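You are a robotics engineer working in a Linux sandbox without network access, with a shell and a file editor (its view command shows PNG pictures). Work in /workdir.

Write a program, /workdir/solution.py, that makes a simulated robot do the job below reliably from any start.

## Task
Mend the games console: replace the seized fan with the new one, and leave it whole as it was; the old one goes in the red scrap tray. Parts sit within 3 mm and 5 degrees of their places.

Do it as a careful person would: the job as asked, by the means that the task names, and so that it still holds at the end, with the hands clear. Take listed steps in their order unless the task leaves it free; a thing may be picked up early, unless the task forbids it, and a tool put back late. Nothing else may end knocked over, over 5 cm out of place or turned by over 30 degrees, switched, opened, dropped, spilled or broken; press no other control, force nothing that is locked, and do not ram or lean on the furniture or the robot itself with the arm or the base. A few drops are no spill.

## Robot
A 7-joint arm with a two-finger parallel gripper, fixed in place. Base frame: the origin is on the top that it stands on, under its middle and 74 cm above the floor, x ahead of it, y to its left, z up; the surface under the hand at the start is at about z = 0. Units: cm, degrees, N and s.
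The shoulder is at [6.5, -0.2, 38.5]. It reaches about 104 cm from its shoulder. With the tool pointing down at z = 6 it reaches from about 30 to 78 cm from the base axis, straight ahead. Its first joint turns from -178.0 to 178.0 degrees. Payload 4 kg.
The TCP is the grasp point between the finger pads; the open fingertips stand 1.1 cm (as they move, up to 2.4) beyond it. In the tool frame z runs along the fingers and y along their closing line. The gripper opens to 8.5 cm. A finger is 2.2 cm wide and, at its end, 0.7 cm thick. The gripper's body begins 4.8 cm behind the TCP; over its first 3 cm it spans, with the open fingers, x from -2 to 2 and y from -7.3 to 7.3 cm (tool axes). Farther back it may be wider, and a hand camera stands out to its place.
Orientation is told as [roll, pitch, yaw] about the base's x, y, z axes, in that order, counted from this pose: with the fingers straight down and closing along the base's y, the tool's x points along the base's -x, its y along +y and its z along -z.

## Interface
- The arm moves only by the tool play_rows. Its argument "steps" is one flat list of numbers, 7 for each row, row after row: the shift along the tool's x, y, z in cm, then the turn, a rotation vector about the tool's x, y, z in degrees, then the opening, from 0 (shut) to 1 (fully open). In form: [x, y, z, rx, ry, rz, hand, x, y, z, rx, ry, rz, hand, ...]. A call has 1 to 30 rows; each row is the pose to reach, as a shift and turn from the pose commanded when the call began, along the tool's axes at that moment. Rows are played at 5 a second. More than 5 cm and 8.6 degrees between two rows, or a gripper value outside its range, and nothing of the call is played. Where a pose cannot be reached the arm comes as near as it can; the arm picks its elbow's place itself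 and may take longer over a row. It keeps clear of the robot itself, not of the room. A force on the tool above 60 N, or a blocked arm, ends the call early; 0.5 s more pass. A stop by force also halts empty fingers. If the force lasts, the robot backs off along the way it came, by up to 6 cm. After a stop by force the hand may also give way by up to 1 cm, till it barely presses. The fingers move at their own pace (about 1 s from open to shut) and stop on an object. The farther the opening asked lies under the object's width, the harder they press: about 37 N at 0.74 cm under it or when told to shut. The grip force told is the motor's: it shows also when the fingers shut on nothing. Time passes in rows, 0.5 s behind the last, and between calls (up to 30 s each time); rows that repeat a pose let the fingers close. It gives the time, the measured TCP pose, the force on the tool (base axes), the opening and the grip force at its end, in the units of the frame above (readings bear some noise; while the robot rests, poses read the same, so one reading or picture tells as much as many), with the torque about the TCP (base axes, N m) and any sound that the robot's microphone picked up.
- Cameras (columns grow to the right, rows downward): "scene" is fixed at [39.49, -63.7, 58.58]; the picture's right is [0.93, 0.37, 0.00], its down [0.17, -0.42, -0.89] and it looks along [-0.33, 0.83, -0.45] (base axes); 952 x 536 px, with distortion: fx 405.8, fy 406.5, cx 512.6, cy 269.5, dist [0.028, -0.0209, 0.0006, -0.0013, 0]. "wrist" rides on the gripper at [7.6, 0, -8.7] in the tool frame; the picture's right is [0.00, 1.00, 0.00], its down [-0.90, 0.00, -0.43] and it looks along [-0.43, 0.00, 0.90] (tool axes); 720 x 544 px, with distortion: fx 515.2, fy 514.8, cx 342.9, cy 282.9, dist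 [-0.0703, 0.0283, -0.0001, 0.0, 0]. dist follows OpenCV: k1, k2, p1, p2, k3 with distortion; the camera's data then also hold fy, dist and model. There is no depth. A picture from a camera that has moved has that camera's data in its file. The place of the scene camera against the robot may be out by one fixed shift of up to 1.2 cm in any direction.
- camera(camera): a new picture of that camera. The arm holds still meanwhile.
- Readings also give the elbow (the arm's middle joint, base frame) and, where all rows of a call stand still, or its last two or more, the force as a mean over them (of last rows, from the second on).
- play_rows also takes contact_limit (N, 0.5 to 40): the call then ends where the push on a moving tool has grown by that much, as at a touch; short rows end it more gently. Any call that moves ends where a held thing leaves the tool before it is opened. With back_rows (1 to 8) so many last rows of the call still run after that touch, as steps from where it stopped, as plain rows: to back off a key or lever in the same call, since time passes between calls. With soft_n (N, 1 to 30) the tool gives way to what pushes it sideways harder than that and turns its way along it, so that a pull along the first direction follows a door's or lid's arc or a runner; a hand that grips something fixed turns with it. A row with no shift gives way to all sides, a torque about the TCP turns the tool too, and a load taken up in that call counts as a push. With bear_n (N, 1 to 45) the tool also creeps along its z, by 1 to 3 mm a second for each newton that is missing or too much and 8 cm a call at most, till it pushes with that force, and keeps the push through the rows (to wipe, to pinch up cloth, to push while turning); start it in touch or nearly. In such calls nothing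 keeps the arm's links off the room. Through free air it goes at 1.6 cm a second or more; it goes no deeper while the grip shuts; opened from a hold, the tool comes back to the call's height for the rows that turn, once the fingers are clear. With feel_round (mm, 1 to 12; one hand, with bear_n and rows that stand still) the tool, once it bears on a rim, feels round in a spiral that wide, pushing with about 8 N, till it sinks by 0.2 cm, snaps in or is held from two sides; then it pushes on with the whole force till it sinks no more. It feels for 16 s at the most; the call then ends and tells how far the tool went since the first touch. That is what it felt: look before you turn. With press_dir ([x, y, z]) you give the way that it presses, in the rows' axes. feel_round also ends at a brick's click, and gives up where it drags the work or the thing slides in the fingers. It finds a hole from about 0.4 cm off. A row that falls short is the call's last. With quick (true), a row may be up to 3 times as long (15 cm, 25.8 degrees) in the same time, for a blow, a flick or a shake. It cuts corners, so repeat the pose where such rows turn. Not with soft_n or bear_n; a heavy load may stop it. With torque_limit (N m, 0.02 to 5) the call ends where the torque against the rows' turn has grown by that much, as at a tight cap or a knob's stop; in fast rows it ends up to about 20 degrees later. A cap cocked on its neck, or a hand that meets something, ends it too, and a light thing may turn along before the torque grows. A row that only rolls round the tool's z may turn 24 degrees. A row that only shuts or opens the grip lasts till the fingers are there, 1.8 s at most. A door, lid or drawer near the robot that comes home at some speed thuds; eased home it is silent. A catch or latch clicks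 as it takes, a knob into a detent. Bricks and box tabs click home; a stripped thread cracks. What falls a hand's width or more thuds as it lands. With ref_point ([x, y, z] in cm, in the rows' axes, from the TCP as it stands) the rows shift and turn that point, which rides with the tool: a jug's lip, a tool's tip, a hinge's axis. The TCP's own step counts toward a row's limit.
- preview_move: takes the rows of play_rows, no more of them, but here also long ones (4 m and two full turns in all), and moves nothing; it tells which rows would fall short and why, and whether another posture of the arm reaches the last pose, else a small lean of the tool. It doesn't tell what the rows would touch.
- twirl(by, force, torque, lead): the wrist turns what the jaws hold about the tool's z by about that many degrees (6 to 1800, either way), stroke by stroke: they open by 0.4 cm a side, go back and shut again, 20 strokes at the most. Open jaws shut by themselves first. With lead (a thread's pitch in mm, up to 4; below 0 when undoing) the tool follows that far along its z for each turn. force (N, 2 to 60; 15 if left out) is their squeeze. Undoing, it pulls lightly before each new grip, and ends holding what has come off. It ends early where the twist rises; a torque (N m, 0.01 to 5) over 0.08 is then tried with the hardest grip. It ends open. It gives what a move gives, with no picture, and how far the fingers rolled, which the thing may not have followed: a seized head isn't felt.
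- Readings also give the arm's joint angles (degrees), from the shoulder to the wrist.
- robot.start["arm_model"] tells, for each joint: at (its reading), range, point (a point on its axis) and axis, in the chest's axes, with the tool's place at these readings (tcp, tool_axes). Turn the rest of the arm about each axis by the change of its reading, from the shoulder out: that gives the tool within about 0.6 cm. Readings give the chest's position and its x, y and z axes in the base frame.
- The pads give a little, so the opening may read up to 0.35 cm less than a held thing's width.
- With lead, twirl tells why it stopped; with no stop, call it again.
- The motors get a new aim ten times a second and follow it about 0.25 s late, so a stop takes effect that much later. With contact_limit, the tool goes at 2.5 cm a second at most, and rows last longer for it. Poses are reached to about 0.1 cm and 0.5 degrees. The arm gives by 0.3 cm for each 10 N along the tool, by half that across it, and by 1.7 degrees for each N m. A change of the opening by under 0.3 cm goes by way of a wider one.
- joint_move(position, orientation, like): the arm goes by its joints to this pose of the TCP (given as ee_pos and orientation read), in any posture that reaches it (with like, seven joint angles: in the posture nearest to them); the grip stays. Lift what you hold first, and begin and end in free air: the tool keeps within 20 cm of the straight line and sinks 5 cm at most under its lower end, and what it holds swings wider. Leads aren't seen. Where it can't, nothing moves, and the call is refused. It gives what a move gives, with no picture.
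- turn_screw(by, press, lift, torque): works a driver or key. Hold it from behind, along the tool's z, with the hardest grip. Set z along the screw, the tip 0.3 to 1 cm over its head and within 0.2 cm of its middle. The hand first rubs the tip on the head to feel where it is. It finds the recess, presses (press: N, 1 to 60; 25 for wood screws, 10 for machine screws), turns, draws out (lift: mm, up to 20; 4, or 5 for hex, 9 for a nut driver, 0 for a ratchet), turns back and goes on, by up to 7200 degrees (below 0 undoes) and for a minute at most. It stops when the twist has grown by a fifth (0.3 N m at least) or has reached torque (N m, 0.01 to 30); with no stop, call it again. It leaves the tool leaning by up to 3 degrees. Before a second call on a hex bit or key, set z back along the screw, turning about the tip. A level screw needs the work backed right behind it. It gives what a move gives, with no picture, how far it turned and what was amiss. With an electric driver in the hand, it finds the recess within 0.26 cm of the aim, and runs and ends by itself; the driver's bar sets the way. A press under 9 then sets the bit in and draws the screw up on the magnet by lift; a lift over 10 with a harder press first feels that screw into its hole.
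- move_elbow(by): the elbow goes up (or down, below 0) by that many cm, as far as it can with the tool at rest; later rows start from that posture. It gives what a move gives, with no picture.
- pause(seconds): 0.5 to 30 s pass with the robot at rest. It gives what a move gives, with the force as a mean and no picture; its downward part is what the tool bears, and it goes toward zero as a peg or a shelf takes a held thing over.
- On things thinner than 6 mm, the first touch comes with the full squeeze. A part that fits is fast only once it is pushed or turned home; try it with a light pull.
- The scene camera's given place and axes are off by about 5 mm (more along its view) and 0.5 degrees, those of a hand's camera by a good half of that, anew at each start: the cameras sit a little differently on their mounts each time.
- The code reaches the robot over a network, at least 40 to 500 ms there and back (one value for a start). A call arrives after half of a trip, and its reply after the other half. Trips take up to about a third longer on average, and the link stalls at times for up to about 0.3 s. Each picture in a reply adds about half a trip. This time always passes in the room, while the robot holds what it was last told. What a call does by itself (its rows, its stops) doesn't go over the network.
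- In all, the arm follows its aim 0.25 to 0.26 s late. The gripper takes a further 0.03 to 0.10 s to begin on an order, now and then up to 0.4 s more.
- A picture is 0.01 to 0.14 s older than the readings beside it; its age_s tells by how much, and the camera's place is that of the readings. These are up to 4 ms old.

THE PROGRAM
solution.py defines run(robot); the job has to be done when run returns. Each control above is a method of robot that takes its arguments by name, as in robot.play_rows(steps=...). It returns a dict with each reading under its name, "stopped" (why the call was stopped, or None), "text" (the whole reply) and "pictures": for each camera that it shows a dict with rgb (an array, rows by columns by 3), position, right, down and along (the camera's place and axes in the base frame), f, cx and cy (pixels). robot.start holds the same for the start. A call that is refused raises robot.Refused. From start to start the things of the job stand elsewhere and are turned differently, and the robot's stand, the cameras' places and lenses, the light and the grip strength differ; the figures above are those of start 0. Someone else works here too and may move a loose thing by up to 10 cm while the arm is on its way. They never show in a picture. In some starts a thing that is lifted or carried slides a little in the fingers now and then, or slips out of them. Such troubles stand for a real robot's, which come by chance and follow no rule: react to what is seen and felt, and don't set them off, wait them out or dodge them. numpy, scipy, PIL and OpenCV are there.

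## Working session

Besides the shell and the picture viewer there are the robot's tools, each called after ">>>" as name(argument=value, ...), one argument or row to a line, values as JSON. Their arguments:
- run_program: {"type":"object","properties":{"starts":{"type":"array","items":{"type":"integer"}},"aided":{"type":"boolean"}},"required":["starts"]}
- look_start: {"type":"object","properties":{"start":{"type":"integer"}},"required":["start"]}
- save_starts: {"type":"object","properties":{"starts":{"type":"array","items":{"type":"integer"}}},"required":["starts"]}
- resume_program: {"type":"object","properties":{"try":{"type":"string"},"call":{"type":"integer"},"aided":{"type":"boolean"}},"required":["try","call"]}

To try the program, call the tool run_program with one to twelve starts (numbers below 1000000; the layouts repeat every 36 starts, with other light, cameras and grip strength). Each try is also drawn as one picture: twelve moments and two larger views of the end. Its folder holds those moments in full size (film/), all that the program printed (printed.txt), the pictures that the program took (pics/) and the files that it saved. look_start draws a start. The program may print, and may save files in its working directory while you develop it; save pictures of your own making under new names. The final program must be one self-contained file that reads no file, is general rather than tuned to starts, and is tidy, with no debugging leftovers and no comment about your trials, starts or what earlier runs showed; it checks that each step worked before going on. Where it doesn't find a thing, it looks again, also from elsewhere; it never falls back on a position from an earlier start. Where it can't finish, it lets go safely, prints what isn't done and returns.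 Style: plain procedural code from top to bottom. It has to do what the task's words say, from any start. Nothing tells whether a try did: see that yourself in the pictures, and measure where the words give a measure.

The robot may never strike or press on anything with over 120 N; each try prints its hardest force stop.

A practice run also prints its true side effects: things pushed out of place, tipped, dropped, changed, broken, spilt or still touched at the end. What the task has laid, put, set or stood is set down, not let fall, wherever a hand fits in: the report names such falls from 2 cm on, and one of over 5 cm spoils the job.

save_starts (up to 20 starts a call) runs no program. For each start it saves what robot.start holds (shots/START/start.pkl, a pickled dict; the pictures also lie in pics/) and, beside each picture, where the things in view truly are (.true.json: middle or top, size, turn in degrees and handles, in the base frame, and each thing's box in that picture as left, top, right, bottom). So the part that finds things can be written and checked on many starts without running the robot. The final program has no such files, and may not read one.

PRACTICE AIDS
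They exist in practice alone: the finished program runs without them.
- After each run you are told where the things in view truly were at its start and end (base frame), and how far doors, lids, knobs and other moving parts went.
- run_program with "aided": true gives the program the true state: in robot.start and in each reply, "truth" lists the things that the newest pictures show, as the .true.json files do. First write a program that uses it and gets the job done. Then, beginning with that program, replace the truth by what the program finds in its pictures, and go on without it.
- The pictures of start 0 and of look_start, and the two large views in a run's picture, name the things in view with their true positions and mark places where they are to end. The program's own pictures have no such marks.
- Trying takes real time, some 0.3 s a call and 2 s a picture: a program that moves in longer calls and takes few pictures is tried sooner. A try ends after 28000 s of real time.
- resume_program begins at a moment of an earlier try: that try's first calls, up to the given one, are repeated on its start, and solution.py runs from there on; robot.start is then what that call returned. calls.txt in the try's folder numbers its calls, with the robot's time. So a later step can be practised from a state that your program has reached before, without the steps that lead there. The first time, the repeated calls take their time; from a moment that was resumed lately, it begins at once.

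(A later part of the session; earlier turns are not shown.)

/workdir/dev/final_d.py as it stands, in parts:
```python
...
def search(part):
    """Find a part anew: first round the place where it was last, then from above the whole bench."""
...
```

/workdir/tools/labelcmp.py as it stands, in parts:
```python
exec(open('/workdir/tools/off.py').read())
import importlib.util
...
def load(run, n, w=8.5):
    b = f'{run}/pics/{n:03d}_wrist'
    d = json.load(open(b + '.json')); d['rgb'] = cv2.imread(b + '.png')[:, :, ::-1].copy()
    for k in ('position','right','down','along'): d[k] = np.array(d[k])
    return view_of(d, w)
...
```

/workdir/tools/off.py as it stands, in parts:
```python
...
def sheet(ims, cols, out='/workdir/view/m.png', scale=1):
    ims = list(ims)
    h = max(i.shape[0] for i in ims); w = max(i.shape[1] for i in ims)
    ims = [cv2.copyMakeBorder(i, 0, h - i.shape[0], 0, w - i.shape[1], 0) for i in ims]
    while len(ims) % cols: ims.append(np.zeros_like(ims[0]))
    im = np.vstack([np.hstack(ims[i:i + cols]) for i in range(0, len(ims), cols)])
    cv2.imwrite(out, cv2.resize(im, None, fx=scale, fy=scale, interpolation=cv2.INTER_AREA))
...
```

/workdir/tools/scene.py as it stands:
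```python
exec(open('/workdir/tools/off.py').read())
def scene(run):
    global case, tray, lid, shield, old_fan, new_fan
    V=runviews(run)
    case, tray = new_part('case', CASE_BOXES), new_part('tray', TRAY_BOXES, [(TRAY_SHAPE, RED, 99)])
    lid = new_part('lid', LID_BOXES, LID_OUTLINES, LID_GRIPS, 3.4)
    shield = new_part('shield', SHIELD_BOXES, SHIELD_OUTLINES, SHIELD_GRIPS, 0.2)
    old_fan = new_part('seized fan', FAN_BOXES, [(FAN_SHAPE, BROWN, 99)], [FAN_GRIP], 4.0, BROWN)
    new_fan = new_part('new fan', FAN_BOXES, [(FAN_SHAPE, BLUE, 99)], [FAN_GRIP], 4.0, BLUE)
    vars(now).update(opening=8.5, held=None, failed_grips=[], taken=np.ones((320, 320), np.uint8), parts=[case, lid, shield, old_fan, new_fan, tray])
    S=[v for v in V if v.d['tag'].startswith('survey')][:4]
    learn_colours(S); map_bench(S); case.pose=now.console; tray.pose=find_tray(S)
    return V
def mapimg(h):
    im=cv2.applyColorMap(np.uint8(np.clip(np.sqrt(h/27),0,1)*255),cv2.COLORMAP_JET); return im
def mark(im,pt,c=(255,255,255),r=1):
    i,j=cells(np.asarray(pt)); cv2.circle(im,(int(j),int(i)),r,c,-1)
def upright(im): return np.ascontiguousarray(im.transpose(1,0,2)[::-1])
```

>>> run_program(
  starts=[4033,4034,4046,4052,4054,4058,4060,4061,4062,4064,4065,4066],
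)

```text
start 4033: the program ran to its end; ended at 266 s after 144 calls; force stops 0; side effects: none; picture: runs/047_start4033/film.png
truly, at the start (base frame, cm): new fan middle [26.0, 43.3, 2.0], turned 174.0 degrees; console lid middle [27.3, 68.0, 6.3], turned -90.0 degrees; red scrap tray top [36.3, 49.0, 0.4], turned -90.0 degrees; memory card middle [40.3, 21.5, 3.3], turned -90.0 degrees; leaflet middle [59.2, 1.0, 13.3], turned -90.0 degrees; ball top middle [33.2, 21.5, 3.0], turned -90.0 degrees; dust washer middle [27.6, 21.5, 1.9], turned -90.0 degrees; peg holder middle [27.6, 21.5, 1.2], turned -90.0 degrees; arcade stick case middle [28.3, 1.0, 4.5], turned -90.0 degrees; shaft sleeve middle [22.0, 21.5, 2.1], turned -90.0 degrees; red scrap tray middle [36.3, 49.0, 1.3], turned -90.0 degrees
truly, at the end (base frame, cm): console lid middle [27.3, 68.0, 6.3], turned -90.0 degrees; seized fan middle [36.3, 49.4, 2.4], turned -91.0 degrees; fan holder middle [23.3, 50.5, 0.9], turned -90.0 degrees; red scrap tray middle [36.3, 49.0, 1.3], turned -90.0 degrees; leaflet middle [55.0, 67.1, 13.3], turned -93.0 degrees
The console is mended and closed; the seized fan is in the tray.

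start 4034: the program ran to its end; ended at 207 s after 142 calls; force stops 0; side effects: none; picture: runs/047_start4034/film.png
truly, at the start (base frame, cm): new fan middle [47.2, -13.6, 2.4], turned -113.0 degrees; console lid middle [68.0, -22.3, 6.3], turned 180.0 degrees; red scrap tray top [49.0, -31.3, 0.4], turned 180.0 degrees; red scrap tray middle [49.0, -31.3, 1.3], turned 180.0 degrees; memory card middle [21.5, -35.3, 3.3], turned 180.0 degrees; ball top middle [21.5, -28.2, 3.0], turned 180.0 degrees; leaflet middle [64.7, -49.4, 13.3], turned -174.0 degrees; fan holder middle [51.0, -16.4, 0.9], turned 145.0 degrees; dust washer middle [21.5, -22.6, 1.9], turned 180.0 degrees; peg holder middle [21.5, -22.6, 1.2], turned -180.0 degrees; shaft sleeve middle [21.5, -17.0, 2.1], turned -180.0 degrees
truly, at the end (base frame, cm): console lid middle [68.0, -22.3, 6.3], turned 180.0 degrees; seized fan middle [49.2, -31.3, 2.4], turned 179.0 degrees; red scrap tray top [49.0, -31.3, 0.4], turned -180.0 degrees; fan holder middle [51.0, -16.4, 0.9], turned 145.0 degrees; leaflet middle [64.7, -49.4, 13.3], turned -174.0 degrees; red scrap tray middle [49.0, -31.3, 1.3], turned -180.0 degrees
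The console is mended and closed; the seized fan is in the tray.

start 4046: the program ran to its end; ended at 207 s after 133 calls; force stops 0; side effects: none; picture: runs/047_start4046/film.png
truly, at the start (base frame, cm): new fan middle [12.9, 59.5, 2.0], turned -27.0 degrees; console lid middle [27.3, 63.0, 6.3], turned -90.0 degrees; red scrap tray top [36.3, 44.0, 0.4], turned -90.0 degrees
truly, at the end (base frame, cm): console lid middle [27.3, 63.0, 6.3], turned -90.0 degrees; seized fan middle [36.2, 44.2, 2.4], turned -90.0 degrees; red scrap tray top [36.3, 44.0, 0.4], turned -90.0 degrees; fan holder middle [23.3, 45.5, 0.9], turned -90.0 degrees; red scrap tray middle [36.3, 44.0, 1.3], turned -90.0 degrees; leaflet middle [51.8, 75.0, 13.3], turned -73.0 degrees
The console is mended and closed; the seized fan is in the tray.

start 4052: the program ran to its end; ended at 231 s after 132 calls; force stops 0; side effects: none; picture: runs/047_start4052/film.png
truly, at the start (base frame, cm): new fan middle [9.6, 59.2, 2.0], turned -12.0 degrees; console lid middle [22.3, 68.0, 6.3], turned -90.0 degrees; red scrap tray top [31.3, 49.0, 0.4], turned -90.0 degrees; red scrap tray middle [31.3, 49.0, 1.3], turned -90.0 degrees; fan holder middle [18.3, 50.5, 0.9], turned -90.0 degrees; ball top middle [28.2, 21.5, 3.0], turned -90.0 degrees; leaflet middle [49.6, 61.1, 13.3], turned -89.0 degrees; dust washer middle [22.6, 21.5, 1.9], turned -90.0 degrees; memory card middle [35.3, 21.5, 3.3], turned -90.0 degrees; shaft sleeve middle [17.0, 21.5, 2.1], turned -90.0 degrees; peg holder middle [22.6, 21.5, 1.2], turned -90.0 degrees
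truly, at the end (base frame, cm): console lid middle [22.3, 68.0, 6.3], turned -90.0 degrees; seized fan middle [31.4, 49.3, 2.4], turned -91.0 degrees; red scrap tray top [31.3, 49.0, 0.4], turned -90.0 degrees; fan holder middle [18.3, 50.5, 0.9], turned -90.0 degrees; red scrap tray middle [31.3, 49.0, 1.3], turned -90.0 degrees; leaflet middle [49.6, 61.1, 13.3], turned -89.0 degrees
The console is mended and closed; the seized fan is in the tray.

start 4054: the program ran to its end; ended at 230 s after 141 calls; force stops 0; side effects: none; picture: runs/047_start4054/film.png
truly, at the start (base frame, cm): new fan middle [19.6, 34.4, 2.0], turned 7.0 degrees; console lid middle [22.3, 63.0, 6.3], turned -90.0 degrees; red scrap tray top [31.3, 44.0, 0.4], turned -90.0 degrees; leaflet middle [49.9, 51.5, 13.3], turned -83.0 degrees; red scrap tray middle [31.3, 44.0, 1.3], turned -90.0 degrees; memory card middle [35.3, 16.5, 3.3], turned -90.0 degrees; ball top middle [28.2, 16.5, 3.0], turned -90.0 degrees; fan holder middle [18.3, 45.5, 0.9], turned -90.0 degrees; dust washer middle [22.6, 16.5, 1.9], turned -90.0 degrees; peg holder middle [22.6, 16.5, 1.2], turned -90.0 degrees; shaft sleeve middle [17.0, 16.5, 2.1], turned -90.0 degrees
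truly, at the end (base frame, cm): console lid middle [22.3, 63.0, 6.3], turned -90.0 degrees; seized fan middle [31.3, 44.3, 2.4], turned -91.0 degrees; red scrap tray top [31.3, 44.0, 0.4], turned -90.0 degrees; fan holder middle [18.3, 45.5, 0.9], turned -90.0 degrees; red scrap tray middle [31.3, 44.0, 1.3], turned -90.0 degrees; leaflet middle [49.9, 51.5, 13.3], turned -83.0 degrees
The console is mended and closed; the seized fan is in the tray.

start 4058: the program ran to its end; ended at 235 s after 163 calls; force stops 0; side effects: none; picture: runs/047_start4058/film.png
truly, at the start (base frame, cm): new fan middle [26.3, 41.7, 2.0], turned 97.0 degrees; console lid middle [27.3, 68.0, 6.3], turned -90.0 degrees; red scrap tray top [36.3, 49.0, 0.4], turned -90.0 degrees; memory card middle [40.3, 21.5, 3.3], turned -90.0 degrees; leaflet middle [59.2, 1.0, 13.3], turned -90.0 degrees; ball top middle [33.2, 21.5, 3.0], turned -90.0 degrees; dust washer middle [27.6, 21.5, 1.9], turned -90.0 degrees; peg holder middle [27.6, 21.5, 1.2], turned -90.0 degrees; shaft sleeve middle [22.0, 21.5, 2.1], turned -90.0 degrees; arcade stick case middle [28.3, 1.0, 4.5], turned -90.0 degrees; red scrap tray middle [36.3, 49.0, 1.3], turned -90.0 degrees
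truly, at the end (base frame, cm): console lid middle [27.3, 68.0, 6.3], turned -90.0 degrees; seized fan middle [36.3, 49.3, 2.4], turned -90.0 degrees; red scrap tray top [36.3, 49.0, 0.4], turned -90.0 degrees; fan holder middle [23.3, 50.5, 0.9], turned -90.0 degrees; red scrap tray middle [36.3, 49.0, 1.3], turned -90.0 degrees; leaflet middle [56.7, 71.8, 13.3], turned -91.0 degrees
The console is mended and closed; the seized fan is in the tray.

start 4060: the program ran to its end; ended at 195 s after 130 calls; force stops 0; side effects: none; picture: runs/047_start4060/film.png
truly, at the start (base frame, cm): new fan middle [10.2, 47.3, 2.4], turned -161.0 degrees; console lid middle [22.3, 68.0, 6.3], turned -90.0 degrees; red scrap tray top [31.3, 49.0, 0.4], turned -90.0 degrees; fan holder middle [12.5, 52.6, 0.9], turned -84.0 degrees
truly, at the end (base frame, cm): console lid middle [22.3, 68.0, 6.3], turned -90.0 degrees; seized fan middle [31.3, 49.3, 2.4], turned -90.0 degrees; fan holder middle [12.5, 52.6, 0.9], turned -84.0 degrees; leaflet middle [47.6, 57.6, 13.3], turned -90.0 degrees; red scrap tray middle [31.3, 49.0, 1.3], turned -90.0 degrees
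The console is mended and closed; the seized fan is in the tray.

start 4061: the program ran to its end; ended at 291 s after 162 calls; force stops 0; side effects: none; picture: runs/047_start4061/film.png
truly, at the start (base frame, cm): new fan middle [16.5, 44.2, 2.0], turned -114.0 degrees; console lid middle [22.3, 68.0, 6.3], turned -90.0 degrees; red scrap tray top [31.3, 49.0, 0.4], turned -90.0 degrees; memory card middle [35.3, 21.5, 3.3], turned -90.0 degrees; ball top middle [28.2, 21.5, 3.0], turned -90.0 degrees; leaflet middle [54.2, 1.0, 13.3], turned -90.0 degrees; dust washer middle [22.6, 21.5, 1.9], turned -90.0 degrees; peg holder middle [22.6, 21.5, 1.2], turned -90.0 degrees; red scrap tray middle [31.3, 49.0, 1.3], turned -90.0 degrees
truly, at the end (base frame, cm): console lid middle [22.3, 68.0, 6.3], turned -90.0 degrees; seized fan middle [31.4, 49.4, 2.4], turned -91.0 degrees; red scrap tray top [31.3, 49.0, 0.4], turned -90.0 degrees; fan holder middle [18.3, 50.5, 0.9], turned -90.0 degrees; red scrap tray middle [31.3, 49.0, 1.3], turned -90.0 degrees; leaflet middle [49.3, 78.5, 13.3], turned -80.0 degrees
Trying again: the shield slipped out of the fingers
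The console is mended and closed; the seized fan is in the tray.

start 4062: the program ran to its end; ended at 281 s after 170 calls; force stops 0; side effects: none; picture: runs/047_start4062/film.png
truly, at the start (base frame, cm): new fan middle [17.2, 50.0, 2.0], turned 18.0 degrees; console lid middle [27.3, 63.0, 6.3], turned -90.0 degrees; red scrap tray top [36.3, 44.0, 0.4], turned -90.0 degrees
truly, at the end (base frame, cm): console lid middle [27.3, 63.0, 6.3], turned -90.0 degrees; seized fan middle [36.4, 44.2, 2.4], turned -90.0 degrees; red scrap tray top [36.3, 44.0, 0.4], turned -90.0 degrees; fan holder middle [23.3, 45.5, 0.9], turned -90.0 degrees; leaflet middle [53.3, 67.3, 13.3], turned -91.0 degrees; red scrap tray middle [36.3, 44.0, 1.3], turned -90.0 degrees
Trying again: the lid slipped out of the fingers
The console is mended and closed; the seized fan is in the tray.

start 4064: the program ran to its end; ended at 254 s after 165 calls; force stops 0; side effects: none; picture: runs/047_start4064/film.png
truly, at the start (base frame, cm): new fan middle [22.8, 44.9, 1.0], turned 165.0 degrees; console lid middle [22.3, 68.0, 6.3], turned -90.0 degrees; red scrap tray top [31.3, 49.0, 0.4], turned -90.0 degrees; memory card middle [35.3, 21.5, 3.3], turned -90.0 degrees; red scrap tray middle [31.3, 49.0, 1.3], turned -90.0 degrees; leaflet middle [54.2, 1.0, 13.3], turned -90.0 degrees; fan holder middle [16.9, 45.7, 0.9], turned -105.0 degrees
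truly, at the end (base frame, cm): console lid middle [22.3, 68.0, 6.3], turned -90.0 degrees; seized fan middle [31.3, 49.1, 2.4], turned -90.0 degrees; red scrap tray top [31.3, 49.0, 0.4], turned -90.0 degrees; leaflet middle [43.6, 78.2, 13.3], turned -90.0 degrees; red scrap tray middle [31.3, 49.0, 1.3], turned -90.0 degrees; fan holder middle [16.9, 45.7, 0.9], turned -105.0 degrees
The console is mended and closed; the seized fan is in the tray.

start 4065: the program ran to its end; ended at 245 s after 162 calls; force stops 0; side effects: none; picture: runs/047_start4065/film.png
truly, at the start (base frame, cm): new fan middle [53.0, -10.0, 2.0], turned -35.0 degrees; console lid middle [68.0, -22.3, 6.3], turned 180.0 degrees; red scrap tray top [49.0, -31.3, 0.4], turned 180.0 degrees
truly, at the end (base frame, cm): console lid middle [68.0, -22.3, 6.3], turned 180.0 degrees; seized fan middle [49.3, -31.4, 2.4], turned 179.0 degrees; red scrap tray top [49.0, -31.3, 0.4], turned -180.0 degrees; fan holder middle [50.5, -18.3, 0.9], turned 180.0 degrees; leaflet middle [59.5, -47.0, 13.3], turned 180.0 degrees; red scrap tray middle [49.0, -31.3, 1.3], turned -180.0 degrees
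The console is mended and closed; the seized fan is in the tray.

start 4066: the program ran to its end; ended at 200 s after 143 calls; force stops 0; side effects: none; picture: runs/047_start4066/film.png
truly, at the start (base frame, cm): new fan middle [26.5, 35.0, 2.0], turned -17.0 degrees; console lid middle [27.3, 63.0, 6.3], turned -90.0 degrees; red scrap tray top [36.3, 44.0, 0.4], turned -90.0 degrees; memory card middle [40.3, 16.5, 3.3], turned -90.0 degrees; ball top middle [33.2, 16.5, 3.0], turned -90.0 degrees; leaflet middle [59.2, -4.0, 13.3], turned -90.0 degrees; dust washer middle [27.6, 16.5, 1.9], turned -90.0 degrees; peg holder middle [27.6, 16.5, 1.2], turned -90.0 degrees; shaft sleeve middle [22.0, 16.5, 2.1], turned -90.0 degrees; arcade stick case middle [28.3, -4.0, 4.5], turned -90.0 degrees; red scrap tray middle [36.3, 44.0, 1.3], turned -90.0 degrees
truly, at the end (base frame, cm): console lid middle [27.3, 63.0, 6.3], turned -90.0 degrees; seized fan middle [36.4, 44.3, 2.4], turned -91.0 degrees; red scrap tray top [36.3, 44.0, 0.4], turned -90.0 degrees; fan holder middle [23.3, 45.5, 0.9], turned -90.0 degrees; red scrap tray middle [36.3, 44.0, 1.3], turned -90.0 degrees; leaflet middle [58.3, 71.4, 13.3], turned -91.0 degrees
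The console is mended and closed; the seized fan is in the tray.
```

```bash
cd /workdir && timeout 500 python3 tools/verify.py '047*'; head -40 tools/leaf.py; ls shots | tr '\n' ' '
```

```text
4033 shield picture 33 of 40 share 0.95 [-0.07  0.01 -0.24  0.1   0.13  0.01]
4034 shield picture 33 of 40 share 0.96 [-0.06 -0.03  0.05  0.1   0.27  0.11]
4046 shield picture 31 of 38 share 0.95 [-0.09  0.04  0.22 -0.06  0.06 -0.05]
4052 shield picture 31 of 38 share 0.95 [-0.06  0.06  0.4   0.3  -0.03 -0.07]
4054 shield picture 33 of 40 share 0.95 [-0.07  0.04  0.54  0.23  0.09 -0.04]
4058 shield picture 38 of 45 share 0.95 [ 0.03  0.01  0.11  0.44 -0.03 -0.29]
4060 shield picture 31 of 38 share 0.95 [-0.04 -0.01 -0.12  0.38  0.29 -0.37]
4061 shield picture 41 of 48 share 0.96 [ 0.    0.07  0.36  0.37  0.53 -0.02]
4062 shield picture 42 of 49 share 0.95 [-0.03  0.05  0.3   0.08  0.12 -0.04]
4064 shield picture 38 of 45 share 0.96 [ 0.    0.01  0.21  0.59  0.15 -0.04]
4065 shield picture 37 of 44 share 0.96 [0.01 0.03 0.32 0.13 0.62 0.06]
4066 shield picture 33 of 40 share 0.96 [ 0.04  0.03 -0.58  0.33  0.37  0.  ]
exec(open('/workdir/tools/scene.py').read())
import os
# start: console x, y, yaw; leaflet x, y, yaw
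TRUE={1012:(22.3,58,-90,50.3,55.3,-89),1013:(22.3,63,-90,50.9,75.2,-84),1014:(27.3,63,-90,52.7,57.1,-91),1015:(27.3,68,-90,54.2,74.7,-93),
1016:(27.3,68,-90,49.4,77.7,-95),1017:(22.3,63,-90,49.5,53.6,-96),1018:(22.3,63,-90,42.6,76.4,-89),1019:(22.3,68,-90,48.1,60.3,-88),
1020:(27.3,68,-90,56.8,69.6,-85),1021:(73,-27.3,180,76.2,-52.8,-178),1022:(27.3,63,-90,51.8,75,-73),1023:(27.3,63,-90,57.6,67.2,-85),
1024:(27.3,63,-90,58.3,68,-94),1025:(70.9,32.3,-135,101.7,19.9,-137),1026:(63.9,25.2,-135,82.1,-.7,-136),1027:(70.9,32.3,-135,85.9,5.7,-144),
1028:(22.3,68,-90,49.6,61.1,-89),1029:(70.9,32.3,-135,90.8,7.8,-135),1030:(22.3,63,-90,50,51.5,-83),1031:(27.3,58,-90,52.9,71,-81),
1032:(27.3,53,-90,55.5,50,-90),1033:(27.3,58,-90,54.9,70,-88),1034:(27.3,68,-90,56.7,71.8,-91),1035:(22.3,68,-90,50.4,60.2,-85)}
def load(j):
    d=json.load(open(j)); d['rgb']=cv2.imread(j[:-5]+'.png')[:,:,::-1].copy(); return d
def prep(s):
    global case,tray,lid,shield,old_fan,new_fan
    t=TRUE[s]; now.console=shift(*t[:2])@turn(z=t[2]); leaf=shift(*t[3:5])@turn(z=t[5])
    case, tray = new_part('case', CASE_BOXES), new_part('tray', TRAY_BOXES, [(TRAY_SHAPE, RED, 99)])
    lid = new_part('lid', LID_BOXES, LID_OUTLINES, LID_GRIPS, 3.4); shield = new_part('shield', SHIELD_BOXES, SHIELD_OUTLINES, SHIELD_GRIPS, 0.2)
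    old_fan = new_part('seized fan', FAN_BOXES, [(FAN_SHAPE, BROWN, 99)], [FAN_GRIP], 4.0, BROWN); new_fan = new_part('new fan', FAN_BOXES, [(FAN_SHAPE, BLUE, 99)], [FAN_GRIP], 4.0, BLUE)
    vars(now).update(opening=8.5, held=None, failed_grips=[], taken=np.ones((320, 320), np.uint8), parts=[case, lid, shield, old_fan, new_fan, tray], white=np.float32([200,200,200]))
    cache=f'/workdir/view/map{s}.pkl'
    if os.path.exists(cache): now.taken,tray.pose=pickle.load(open(cache,'rb'))
    else:
        r=sorted(glob.glob(f'/workdir/runs/03[238]_start{s}'))[0]; J=sorted(glob.glob(r+'/pics/*_wrist.json'))[1:12]; S=[]
        for x,y in ((0,8),(24,8),(24,-20),(0,-20)):
            want=(viewpoint(placed(now.console,(x,y,0)),48,0,25.5,0)@CAMERA)[:3,3]
            S.append(view_of(load(min(J,key=lambda j:norm(np.array(json.load(open(j))['position'])-want))),8.5))
        learn_colours(S); map_bench(S); tray.pose=find_tray(S); pickle.dump((now.taken,tray.pose),open(cache,'wb'))
    case.pose=now.console
    p=placed(inv(leaf)@now.console,BENCH); d=p[...,1]+9.65
    true=np.where((abs(p[...,0])<21)&(d>0)&(d<19.3),np.where(d<13.5,d*26.5/13.5,1),0)
    return true
if __name__=='__main__':
    ims=[]
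    for s in TRUE:
        true=prep(s); h=terrain(margin=1.25); im=mapimg(h); im[(true-h>1.2)]=(255,255,255)
        cv2.drawContours(im,cv2.findContours(np.uint8(true>1.1),cv2.RETR_EXTERNAL,cv2.CHAIN_APPROX_NONE)[0],-1,(0,0,0),1)
        mark(im,(6,0,0),(255,0,255),5)
        im=upright(im); cv2.putText(im,'%d %.0f'%(s,(true-h).max()),(5,310),0,0.8,(255,255,255),2); ims.append(im)
    sheet(ims,6,scale=0.75)
0 1 10 1015 11 12 13 14 15 16 17 18 19 2 20 21 22 23 24 25 26 27 28 29 3 30 31 32 33 34 35 4 5 6 7 8 9 
```

View /workdir/view/m.png

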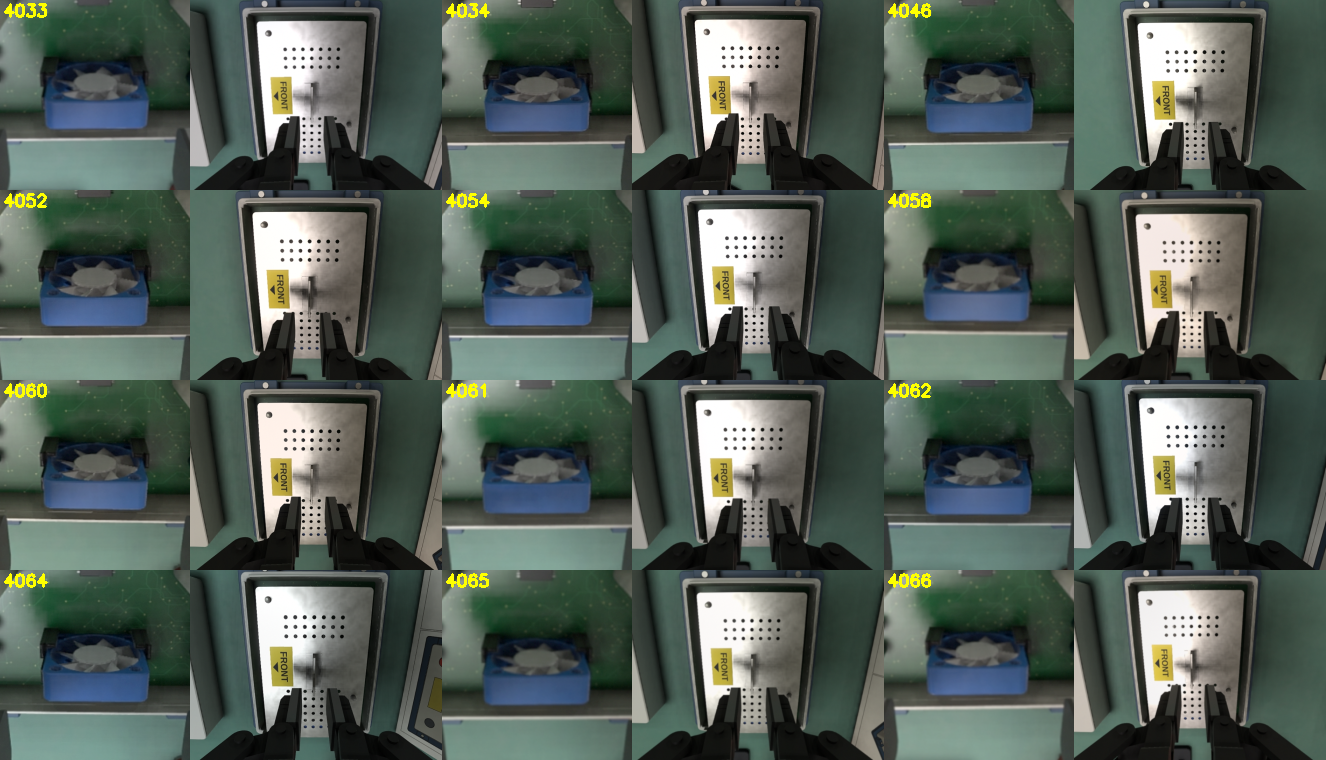

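```bash
cd /workdir && cat > /tmp/lf.py <<'EOF'
import json, glob, sys
for s in map(int, sys.argv[1:]):
    out=set()
    for f in glob.glob(f'/workdir/shots/{s%36}/**/*.true.json', recursive=True):
        d=json.load(open(f)); d = d if isinstance(d, list) else d.get('things', d.get('truth', []))
        for t in d:
            if t['name'] in ('leaflet','fan holder'):
                out.add((t['name'], tuple(round(x,1) for x in (t.get('centre') or t.get('middle') or t.get('top'))[:2]), str({k:v for k,v in t.items() if 'turn' in k or 'yaw' in k})))
    print(s, s%36, sorted(out))
EOF
python3 /tmp/lf.py 4033 4034 4046 4052 4054 4058 4060 4061 4062 4064 4065 4066
```

```text
4033 1 [('fan holder', (23.3, 50.5), "{'yaw': -90.0}")]
4034 2 [('fan holder', (51.0, -16.4), "{'yaw': 145.0}")]
4046 14 [('fan holder', (23.3, 45.5), "{'yaw': -90.0}")]
4052 20 [('fan holder', (18.3, 50.5), "{'yaw': -90.0}"), ('leaflet', (49.6, 61.1), "{'yaw': -89.0}")]
4054 22 [('fan holder', (18.3, 45.5), "{'yaw': -90.0}"), ('leaflet', (50.0, 51.5), "{'yaw': -83.0}"), ('leaflet', (54.2, -4.0), "{'yaw': -90.0}")]
4058 26 [('fan holder', (23.3, 50.5), "{'yaw': -90.0}"), ('leaflet', (59.2, 1.0), "{'yaw': -90.0}")]
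4060 28 [('fan holder', (12.5, 52.6), "{'yaw': -84.0}")]
4061 29 []
4062 30 [('fan holder', (23.3, 45.5), "{'yaw': -90.0}"), ('leaflet', (53.3, 67.3), "{'yaw': -91.0}")]
4064 32 [('fan holder', (16.9, 45.7), "{'yaw': -105.0}"), ('leaflet', (54.2, 1.0), "{'yaw': -90.0}")]
4065 33 [('fan holder', (50.5, -18.3), "{'yaw': 180.0}")]
4066 34 [('fan holder', (23.3, 45.5), "{'yaw': -90.0}")]
```

>>> run_program(
  starts=[4067,4068,4071,4074,4076,4079,4081,4083,4085,4087,4089,4099],
)

```text
start 4067: the program ran to its end; ended at 215 s after 142 calls; force stops 0; side effects: none; picture: runs/048_start4067/film.png
truly, at the start (base frame, cm): new fan middle [14.8, 39.0, 2.0], turned 32.0 degrees; console lid middle [22.3, 63.0, 6.3], turned -90.0 degrees; red scrap tray top [31.3, 44.0, 0.4], turned -90.0 degrees; red scrap tray middle [31.3, 44.0, 1.3], turned -90.0 degrees; memory card middle [35.3, 16.5, 3.3], turned -90.0 degrees; ball top middle [28.2, 16.5, 3.0], turned -90.0 degrees; fan holder middle [18.3, 45.5, 0.9], turned -90.0 degrees; peg holder middle [22.6, 16.5, 1.2], turned -90.0 degrees
truly, at the end (base frame, cm): console lid middle [22.3, 63.0, 6.3], turned -90.0 degrees; seized fan middle [31.4, 44.1, 2.4], turned -90.0 degrees; red scrap tray top [31.3, 44.0, 0.4], turned -90.0 degrees; fan holder middle [18.3, 45.5, 0.9], turned -90.0 degrees; red scrap tray middle [31.3, 44.0, 1.3], turned -90.0 degrees; leaflet middle [48.9, 76.6, 13.3], turned -80.0 degrees
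The console is mended and closed; the seized fan is in the tray.

start 4068: the program ran to its end; ended at 206 s after 134 calls; force stops 0; side effects: none; picture: runs/048_start4068/film.png
truly, at the start (base frame, cm): new fan middle [32.0, 64.9, 2.0], turned 14.0 degrees; console lid middle [22.3, 58.0, 6.3], turned -90.0 degrees; red scrap tray top [31.3, 39.0, 0.4], turned -90.0 degrees; fan holder middle [18.3, 40.5, 0.9], turned -90.0 degrees; red scrap tray middle [31.3, 39.0, 1.3], turned -90.0 degrees; ball top middle [28.2, 11.5, 3.0], turned -90.0 degrees; dust washer middle [22.6, 11.5, 1.9], turned -90.0 degrees; shaft sleeve middle [17.0, 11.5, 2.1], turned -90.0 degrees; peg holder middle [22.6, 11.5, 1.2], turned -90.0 degrees; memory card middle [35.3, 11.5, 3.3], turned -90.0 degrees
truly, at the end (base frame, cm): console lid middle [22.3, 58.0, 6.3], turned -90.0 degrees; seized fan middle [31.3, 39.3, 2.4], turned -91.0 degrees; red scrap tray top [31.3, 39.0, 0.4], turned -90.0 degrees; fan holder middle [18.3, 40.5, 0.9], turned -90.0 degrees; red scrap tray middle [31.3, 39.0, 1.3], turned -90.0 degrees; leaflet middle [46.9, 70.8, 13.3], turned -83.0 degrees
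The console is mended and closed; the seized fan is in the tray.

start 4071: the program ran to its end; ended at 221 s after 132 calls; force stops 0; side effects: none; picture: runs/048_start4071/film.png
truly, at the start (base frame, cm): new fan middle [31.0, 31.2, 2.0], turned -50.0 degrees; console lid middle [22.3, 58.0, 6.3], turned -90.0 degrees; red scrap tray top [28.5, 40.6, 0.4], turned 95.0 degrees; fan holder middle [18.3, 40.5, 0.9], turned -90.0 degrees; red scrap tray middle [28.5, 40.6, 1.3], turned 95.0 degrees
truly, at the end (base frame, cm): console lid middle [22.3, 58.0, 6.3], turned -90.0 degrees; seized fan middle [28.4, 40.7, 2.4], turned -86.0 degrees; red scrap tray top [28.5, 40.7, 0.4], turned 95.0 degrees; red scrap tray middle [28.5, 40.7, 1.3], turned 95.0 degrees; fan holder middle [18.3, 40.5, 0.9], turned -90.0 degrees; leaflet middle [49.2, 65.1, 13.3], turned -87.0 degrees
The console is mended and closed; the seized fan is in the tray.

start 4074: the program ran to its end; ended at 217 s after 150 calls; force stops 0; side effects: none; picture: runs/048_start4074/film.png
truly, at the start (base frame, cm): new fan middle [15.4, 52.8, 2.0], turned 176.0 degrees; console lid middle [27.3, 63.0, 6.3], turned -90.0 degrees; red scrap tray top [36.3, 44.0, 0.4], turned -90.0 degrees; memory card middle [40.3, 16.5, 3.3], turned -90.0 degrees; ball top middle [33.2, 16.5, 3.0], turned -90.0 degrees; dust washer middle [27.6, 16.5, 1.9], turned -90.0 degrees; peg holder middle [27.6, 16.5, 1.2], turned -90.0 degrees; shaft sleeve middle [22.0, 16.5, 2.1], turned -90.0 degrees; leaflet middle [59.2, -4.0, 13.3], turned -90.0 degrees; arcade stick case middle [28.3, -4.0, 4.5], turned -90.0 degrees; red scrap tray middle [36.3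, 44.0, 1.3], turned -90.0 degrees; fan holder middle [23.3, 45.5, 0.9], turned -90.0 degrees; leaflet middle [52.7, 57.1, 13.3], turned -91.0 degrees
truly, at the end (base frame, cm): console lid middle [27.3, 63.0, 6.3], turned -90.0 degrees; seized fan middle [36.4, 44.3, 2.4], turned -90.0 degrees; red scrap tray top [36.3, 44.0, 0.4], turned -90.0 degrees; fan holder middle [23.3, 45.5, 0.9], turned -90.0 degrees; leaflet middle [52.7, 57.1, 13.3], turned -91.0 degrees; red scrap tray middle [36.3, 44.0, 1.3], turned -90.0 degrees
The console is mended and closed; the seized fan is in the tray.

start 4076: the program ran to its end; ended at 223 s after 142 calls; force stops 0; side effects: none; picture: runs/048_start4076/film.png
truly, at the start (base frame, cm): new fan middle [30.9, 39.7, 2.0], turned 151.0 degrees; console lid middle [27.3, 68.0, 6.3], turned -90.0 degrees; red scrap tray top [36.3, 49.0, 0.4], turned -90.0 degrees; leaflet middle [59.2, 1.0, 13.3], turned -90.0 degrees; memory card middle [40.3, 21.5, 3.3], turned -90.0 degrees; ball top middle [33.2, 21.5, 3.0], turned -90.0 degrees; dust washer middle [27.6, 21.5, 1.9], turned -90.0 degrees; peg holder middle [27.6, 21.5, 1.2], turned -90.0 degrees; arcade stick case middle [28.3, 1.0, 4.5], turned -90.0 degrees; shaft sleeve middle [22.0, 21.5, 2.1], turned -90.0 degrees
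truly, at the end (base frame, cm): console lid middle [27.3, 68.0, 6.3], turned -90.0 degrees; seized fan middle [36.4, 49.3, 2.4], turned -91.0 degrees; leaflet middle [49.4, 77.8, 13.3], turned -95.0 degrees; fan holder middle [23.3, 50.5, 0.9], turned -90.0 degrees; red scrap tray middle [36.3, 49.0, 1.3], turned -90.0 degrees
The console is mended and closed; the seized fan is in the tray.

start 4079: the program ran to its end; ended at 266 s after 179 calls; force stops 0; side effects: none; picture: runs/048_start4079/film.png
truly, at the start (base frame, cm): new fan middle [13.1, 42.8, 0.6], turned -43.0 degrees; console lid middle [22.3, 68.0, 6.3], turned -90.0 degrees; red scrap tray top [31.3, 49.0, 0.4], turned -90.0 degrees; fan holder middle [19.0, 45.8, 0.9], turned -62.0 degrees; red scrap tray middle [31.3, 49.0, 1.3], turned -90.0 degrees; shaft sleeve middle [17.0, 21.5, 2.1], turned -90.0 degrees; dust washer middle [22.6, 21.5, 1.9], turned -90.0 degrees; leaflet middle [48.1, 60.3, 13.3], turned -88.0 degrees; peg holder middle [22.6, 21.5, 1.2], turned -90.0 degrees; ball top middle [28.2, 21.5, 3.0], turned -90.0 degrees
truly, at the end (base frame, cm): console lid middle [22.3, 68.0, 6.3], turned -90.0 degrees; seized fan middle [31.4, 49.2, 2.4], turned -90.0 degrees; red scrap tray top [31.3, 49.0, 0.4], turned -90.0 degrees; leaflet middle [48.1, 60.3, 13.3], turned -88.0 degrees; red scrap tray middle [31.3, 49.0, 1.3], turned -90.0 degrees; fan holder middle [19.0, 45.8, 0.9], turned -62.0 degrees
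Trying again: the lid slipped out of the fingers
The console is mended and closed; the seized fan is in the tray.

start 4081: the program ran to its end; ended at 222 s after 135 calls; force stops 0; side effects: none; picture: runs/048_start4081/film.png
truly, at the start (base frame, cm): new fan middle [51.0, -13.1, 2.0], turned 95.0 degrees; console lid middle [73.0, -27.3, 6.3], turned 180.0 degrees; red scrap tray top [54.0, -36.3, 0.4], turned 180.0 degrees; fan holder middle [55.5, -23.3, 0.9], turned 180.0 degrees; red scrap tray middle [54.0, -36.3, 1.3], turned 180.0 degrees; shaft sleeve middle [26.5, -22.0, 2.1], turned -180.0 degrees
truly, at the end (base frame, cm): console lid middle [73.0, -27.3, 6.3], turned 180.0 degrees; seized fan middle [54.3, -36.3, 2.4], turned 180.0 degrees; red scrap tray top [54.0, -36.3, 0.4], turned -180.0 degrees; fan holder middle [55.5, -23.3, 0.9], turned 180.0 degrees; leaflet middle [76.2, -52.8, 13.3], turned -178.0 degrees; red scrap tray middle [54.0, -36.3, 1.3], turned -180.0 degrees
The console is mended and closed; the seized fan is in the tray.

start 4083: the program ran to its end; ended at 262 s after 162 calls; force stops 0; side effects: none; picture: runs/048_start4083/film.png
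truly, at the start (base frame, cm): new fan middle [17.3, 41.5, 0.6], turned -140.0 degrees; console lid middle [27.3, 63.0, 6.3], turned -90.0 degrees; red scrap tray top [36.3, 44.0, 0.4], turned -90.0 degrees; fan holder middle [23.7, 40.2, 0.9], turned -113.0 degrees; red scrap tray middle [36.3, 44.0, 1.3], turned -90.0 degrees; shaft sleeve middle [22.0, 16.5, 2.1], turned -90.0 degrees
truly, at the end (base frame, cm): console lid middle [27.3, 63.0, 6.3], turned -90.0 degrees; seized fan middle [36.3, 44.3, 2.4], turned -91.0 degrees; red scrap tray top [36.3, 44.0, 0.4], turned -90.0 degrees; red scrap tray middle [36.3, 44.0, 1.3], turned -90.0 degrees; fan holder middle [23.7, 40.2, 0.9], turned -113.0 degrees; leaflet middle [57.6, 67.2, 13.3], turned -85.0 degrees
The console is mended and closed; the seized fan is in the tray.

start 4085: the program ran to its end; ended at 251 s after 163 calls; force stops 0; side effects: none; picture: runs/048_start4085/film.png
truly, at the start (base frame, cm): new fan middle [49.7, 10.1, 2.0], turned 28.0 degrees; console lid middle [70.9, 32.3, 6.3], turned -135.0 degrees; red scrap tray top [63.9, 12.5, 0.4], turned -135.0 degrees; memory card middle [47.2, -9.8, 3.3], turned -135.0 degrees; ball top middle [42.2, -4.7, 3.0], turned -135.0 degrees; dust washer middle [38.3, -0.8, 1.9], turned -135.0 degrees; peg holder middle [38.3, -0.8, 1.2], turned -135.0 degrees; shaft sleeve middle [34.3, 3.2, 2.1], turned -135.0 degrees; arcade stick case middle [24.3, -15.8, 4.5], turned -135.0 degrees; leaflet middle [46.1, -37.6, 13.3], turned -135.0 degrees; red scrap tray middle [63.9, 12.5, 1.3], turned -135.0 degrees; fan holder middle [55.7, 22.8, 0.9], turned -135.0 degrees
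truly, at the end (base frame, cm): console lid middle [70.9, 32.3, 6.3], turned -135.0 degrees; seized fan middle [63.9, 12.7, 2.4], turned -135.0 degrees; red scrap tray top [63.9, 12.5, 0.4], turned -135.0 degrees; fan holder middle [55.7, 22.8, 0.9], turned -135.0 degrees; red scrap tray middle [63.9, 12.5, 1.3], turned -135.0 degrees; leaflet middle [99.3, 22.3, 13.3], turned -145.0 degrees
The console is mended and closed; the seized fan is in the tray.

start 4087: the program ran to its end; ended at 244 s after 136 calls; force stops 0; side effects: none; picture: runs/048_start4087/film.png
truly, at the start (base frame, cm): new fan middle [46.2, 15.4, 2.0], turned 119.0 degrees; console lid middle [70.9, 32.3, 6.3], turned -135.0 degrees; red scrap tray top [63.9, 12.5, 0.4], turned -135.0 degrees
truly, at the end (base frame, cm): console lid middle [70.9, 32.3, 6.3], turned -135.0 degrees; seized fan middle [64.0, 12.6, 2.4], turned -135.0 degrees; red scrap tray top [63.9, 12.5, 0.4], turned -135.0 degrees; fan holder middle [55.7, 22.8, 0.9], turned -135.0 degrees; red scrap tray middle [63.9, 12.5, 1.3], turned -135.0 degrees; leaflet middle [85.9, 5.7, 13.3], turned -144.0 degrees
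The console is mended and closed; the seized fan is in the tray.

start 4089: the program ran to its end; ended at 255 s after 176 calls; force stops 0; side effects: none; picture: runs/048_start4089/film.png
truly, at the start (base frame, cm): new fan middle [47.2, 15.7, 2.0], turned -5.0 degrees; console lid middle [70.9, 32.3, 6.3], turned -135.0 degrees; red scrap tray top [63.9, 12.5, 0.4], turned -135.0 degrees; memory card middle [47.2, -9.8, 3.3], turned -135.0 degrees; leaflet middle [46.1, -37.6, 13.3], turned -135.0 degrees; ball top middle [42.2, -4.7, 3.0], turned -135.0 degrees; peg holder middle [38.3, -0.8, 1.2], turned -135.0 degrees; red scrap tray middle [63.9, 12.5, 1.3], turned -135.0 degrees
truly, at the end (base frame, cm): console lid middle [70.9, 32.3, 6.3], turned -135.0 degrees; seized fan middle [64.1, 12.8, 2.4], turned -135.0 degrees; fan holder middle [55.7, 22.8, 0.9], turned -135.0 degrees; red scrap tray middle [63.9, 12.5, 1.3], turned -135.0 degrees; leaflet middle [90.8, 7.8, 13.3], turned -135.0 degrees
The console is mended and closed; the seized fan is in the tray.

start 4099: the program ran to its end; ended at 276 s after 179 calls; force stops 0; side effects: none; picture: runs/048_start4099/film.png
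truly, at the start (base frame, cm): new fan middle [28.7, 45.5, 0.6], turned 170.0 degrees; console lid middle [27.3, 68.0, 6.3], turned -90.0 degrees; red scrap tray top [36.3, 49.0, 0.4], turned -90.0 degrees; fan holder middle [23.3, 50.5, 0.9], turned -90.0 degrees; shaft sleeve middle [22.0, 21.5, 2.1], turned -90.0 degrees; red scrap tray middle [36.3, 49.0, 1.3], turned -90.0 degrees; dust washer middle [27.6, 21.5, 1.9], turned -90.0 degrees; peg holder middle [27.6, 21.5, 1.2], turned -90.0 degrees; ball top middle [33.2, 21.5, 3.0], turned -90.0 degrees
truly, at the end (base frame, cm): console lid middle [27.3, 68.0, 6.3], turned -90.0 degrees; seized fan middle [36.3, 49.2, 2.4], turned -90.0 degrees; red scrap tray top [36.3, 49.0, 0.4], turned -90.0 degrees; fan holder middle [23.8, 50.2, 0.9], turned -90.0 degrees; red scrap tray middle [36.3, 49.0, 1.3], turned -90.0 degrees; leaflet middle [55.6, 65.6, 13.3], turned -82.0 degrees
The console is mended and closed; the seized fan is in the tray.
```

```bash
cd /workdir && cat > /tmp/lf2.py <<'EOF'
import glob, pickle, json, re, numpy as np
END={4033:(55.0,67.1,-93),4034:(64.7,-49.4,-174),4046:(51.8,75.0,-73),4052:(49.6,61.1,-89),4054:(49.9,51.5,-83),4058:(56.7,71.8,-91),4060:(47.6,57.6,-90),4061:(49.3,78.5,-80),4062:(53.3,67.3,-91),4064:(43.6,78.2,-90),4065:(59.5,-47.0,180),4066:(58.3,71.4,-91),
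4067:(48.9,76.6,-80),4068:(46.9,70.8,-83),4071:(49.2,65.1,-87),4074:(52.7,57.1,-91),4076:(49.4,77.8,-95),4079:(48.1,60.3,-88),4081:(76.2,-52.8,-178),4083:(57.6,67.2,-85),4085:(99.3,22.3,-145),4087:(85.9,5.7,-144),4089:(90.8,7.8,-135),4099:(55.6,65.6,-82)}
first={}
for r in sorted(glob.glob('runs/*_start*')):
    s=int(re.search(r'start(\d+)',r).group(1))
    for k,f in enumerate(sorted(glob.glob(r+'/v*.pkl'))[:14]):
        try: d=pickle.load(open(f,'rb'))
        except Exception: continue
        for t in d.get('truth') or []:
            if t['name']=='leaflet' and 'centre' in t: first.setdefault(s%36,[]).append((k,round(t['centre'][0],1),round(t['centre'][1],1),t.get('yaw')))
for s,e in END.items():
    c=sorted(x for x in first.get(s%36,[]) if np.hypot(x[1]-e[0],x[2]-e[1])<15)
    print(s,s%36,e,c[0] if c else None)
EOF
timeout 400 python3 /tmp/lf2.py; timeout 150 python3 tools/verify.py '048*'; df -h /workdir | tail -1
```

```text
4033 1 (55.0, 67.1, -93) (1, 55.0, 67.1, -93.0)
4034 2 (64.7, -49.4, -174) (1, 64.7, -49.4, -174.0)
4046 14 (51.8, 75.0, -73) (1, 51.8, 75.0, -73.0)
4052 20 (49.6, 61.1, -89) (0, 49.6, 61.1, -89.0)
4054 22 (49.9, 51.5, -83) (0, 50.0, 51.5, -83.0)
4058 26 (56.7, 71.8, -91) (3, 56.7, 71.8, -91.0)
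4060 28 (47.6, 57.6, -90) (0, 47.6, 57.6, -90.0)
4061 29 (49.3, 78.5, -80) (1, 49.3, 78.5, -80.0)
4062 30 (53.3, 67.3, -91) (1, 53.3, 67.3, -91.0)
4064 32 (43.6, 78.2, -90) (3, 43.6, 78.2, -90.0)
4065 33 (59.5, -47.0, 180) (2, 59.5, -47.0, 180.0)
4066 34 (58.3, 71.4, -91) (1, 58.3, 71.4, -91.0)
4067 35 (48.9, 76.6, -80) (1, 48.9, 76.6, -80.0)
4068 0 (46.9, 70.8, -83) (1, 46.9, 70.8, -83.0)
4071 3 (49.2, 65.1, -87) (1, 49.2, 65.1, -87.0)
4074 6 (52.7, 57.1, -91) (1, 52.7, 57.1, -91.0)
4076 8 (49.4, 77.8, -95) (1, 49.4, 77.7, -95.0)
4079 11 (48.1, 60.3, -88) (0, 48.1, 60.3, -88.0)
4081 13 (76.2, -52.8, -178) (1, 76.2, -52.8, -178.0)
4083 15 (57.6, 67.2, -85) (2, 57.6, 67.2, -85.0)
4085 17 (99.3, 22.3, -145) (2, 99.3, 22.3, -145.0)
4087 19 (85.9, 5.7, -144) (2, 85.9, 5.7, -144.0)
4089 21 (90.8, 7.8, -135) (2, 90.8, 7.8, -135.0)
4099 31 (55.6, 65.6, -82) (1, 55.6, 65.6, -82.0)
4067 shield picture 33 of 40 share 0.95 [-0.   -0.02  0.28 -0.04 -0.02  0.32]
4068 shield picture 31 of 38 share 0.95 [-0.07  0.05  0.    0.3   0.15  0.12]
4071 shield picture 31 of 38 share 0.96 [-0.06  0.09 -0.38  0.2   0.01 -0.04]
4074 shield picture 36 of 43 share 0.96 [-0.06  0.02 -0.35  0.28  0.41 -0.07]
4076 shield picture 33 of 40 share 0.96 [-0.04  0.07  0.41  0.2   0.21  0.05]
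4079 shield picture 44 of 51 share 0.95 [-0.01 -0.07 -0.41  0.29  0.15  0.21]
4081 shield picture 31 of 38 share 0.95 [ 0.02 -0.06 -0.06  0.05  0.22 -0.02]
4083 shield picture 36 of 43 share 0.96 [ 0.04 -0.01 -0.04  0.42  0.12 -0.05]
4085 shield picture 38 of 45 share 0.95 [-0.07 -0.02  0.19  0.35 -0.17 -0.08]
4087 shield picture 32 of 39 share 0.96 [-0.03 -0.04  0.06  0.37  0.37 -0.03]
4089 shield picture 41 of 48 share 0.96 [-0.09 -0.02  0.    0.06  0.02 -0.16]
4099 shield picture 41 of 48 share 0.96 [-0.07  0.04  0.62  0.38  0.14  0.18]
/dev/vda        252G  6.1G   76G   8% /
```

View /workdir/view/m.png

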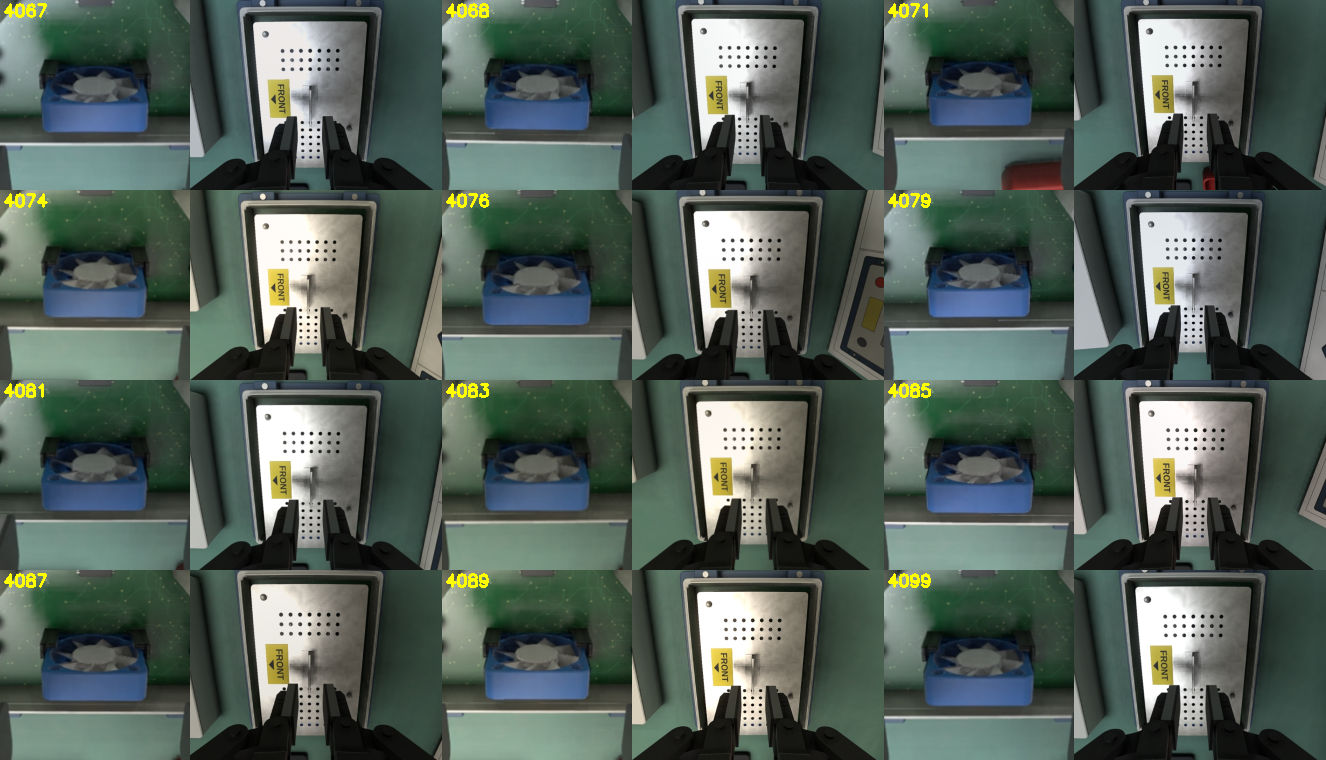

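```bash
cd /workdir && cat > /tmp/slip.py <<'EOF'
exec(open('/workdir/tools/off.py').read())
ims=[]
for s in (4061,4062,4079):
    run = glob.glob(f'/workdir/runs/04[78]_start{s}')[0]
    J = sorted(glob.glob(run+'/pics/*_wrist.json'))[1:]
    ks = [k for k,j in enumerate(J) if k>9 and json.load(open(j))['position'][2]>33]
    print(s, [J[k].split('/')[-1][:3] for k in ks])
    pair = next(k for k in ks if k+1 in ks)
    for k in (pair-1, pair, pair+1, pair+3):
        im = cv2.imread(J[k][:-5]+'.png'); cv2.putText(im, f"{s} {J[k].split('/')[-1][:3]}", (10,35), 0, 1.2, (0,0,255), 3); ims.append(im)
sheet(ims,4,scale=.5)
EOF
timeout 100 python3 /tmp/slip.py; cmp solution.py dev/final_d.py && cmp solution.py runs/048_start4099/solution.py && echo "solution.py is the file that was tried"; grep -nE "open\(|pickle|truth|imwrite|imread|np\.load" solution.py
```

```text
4061 ['083', '085', '129']
4062 ['092', '151', '153', '157', '159', '161']
4079 ['119', '176', '179', '181', '183', '185']
solution.py is the file that was tried
```

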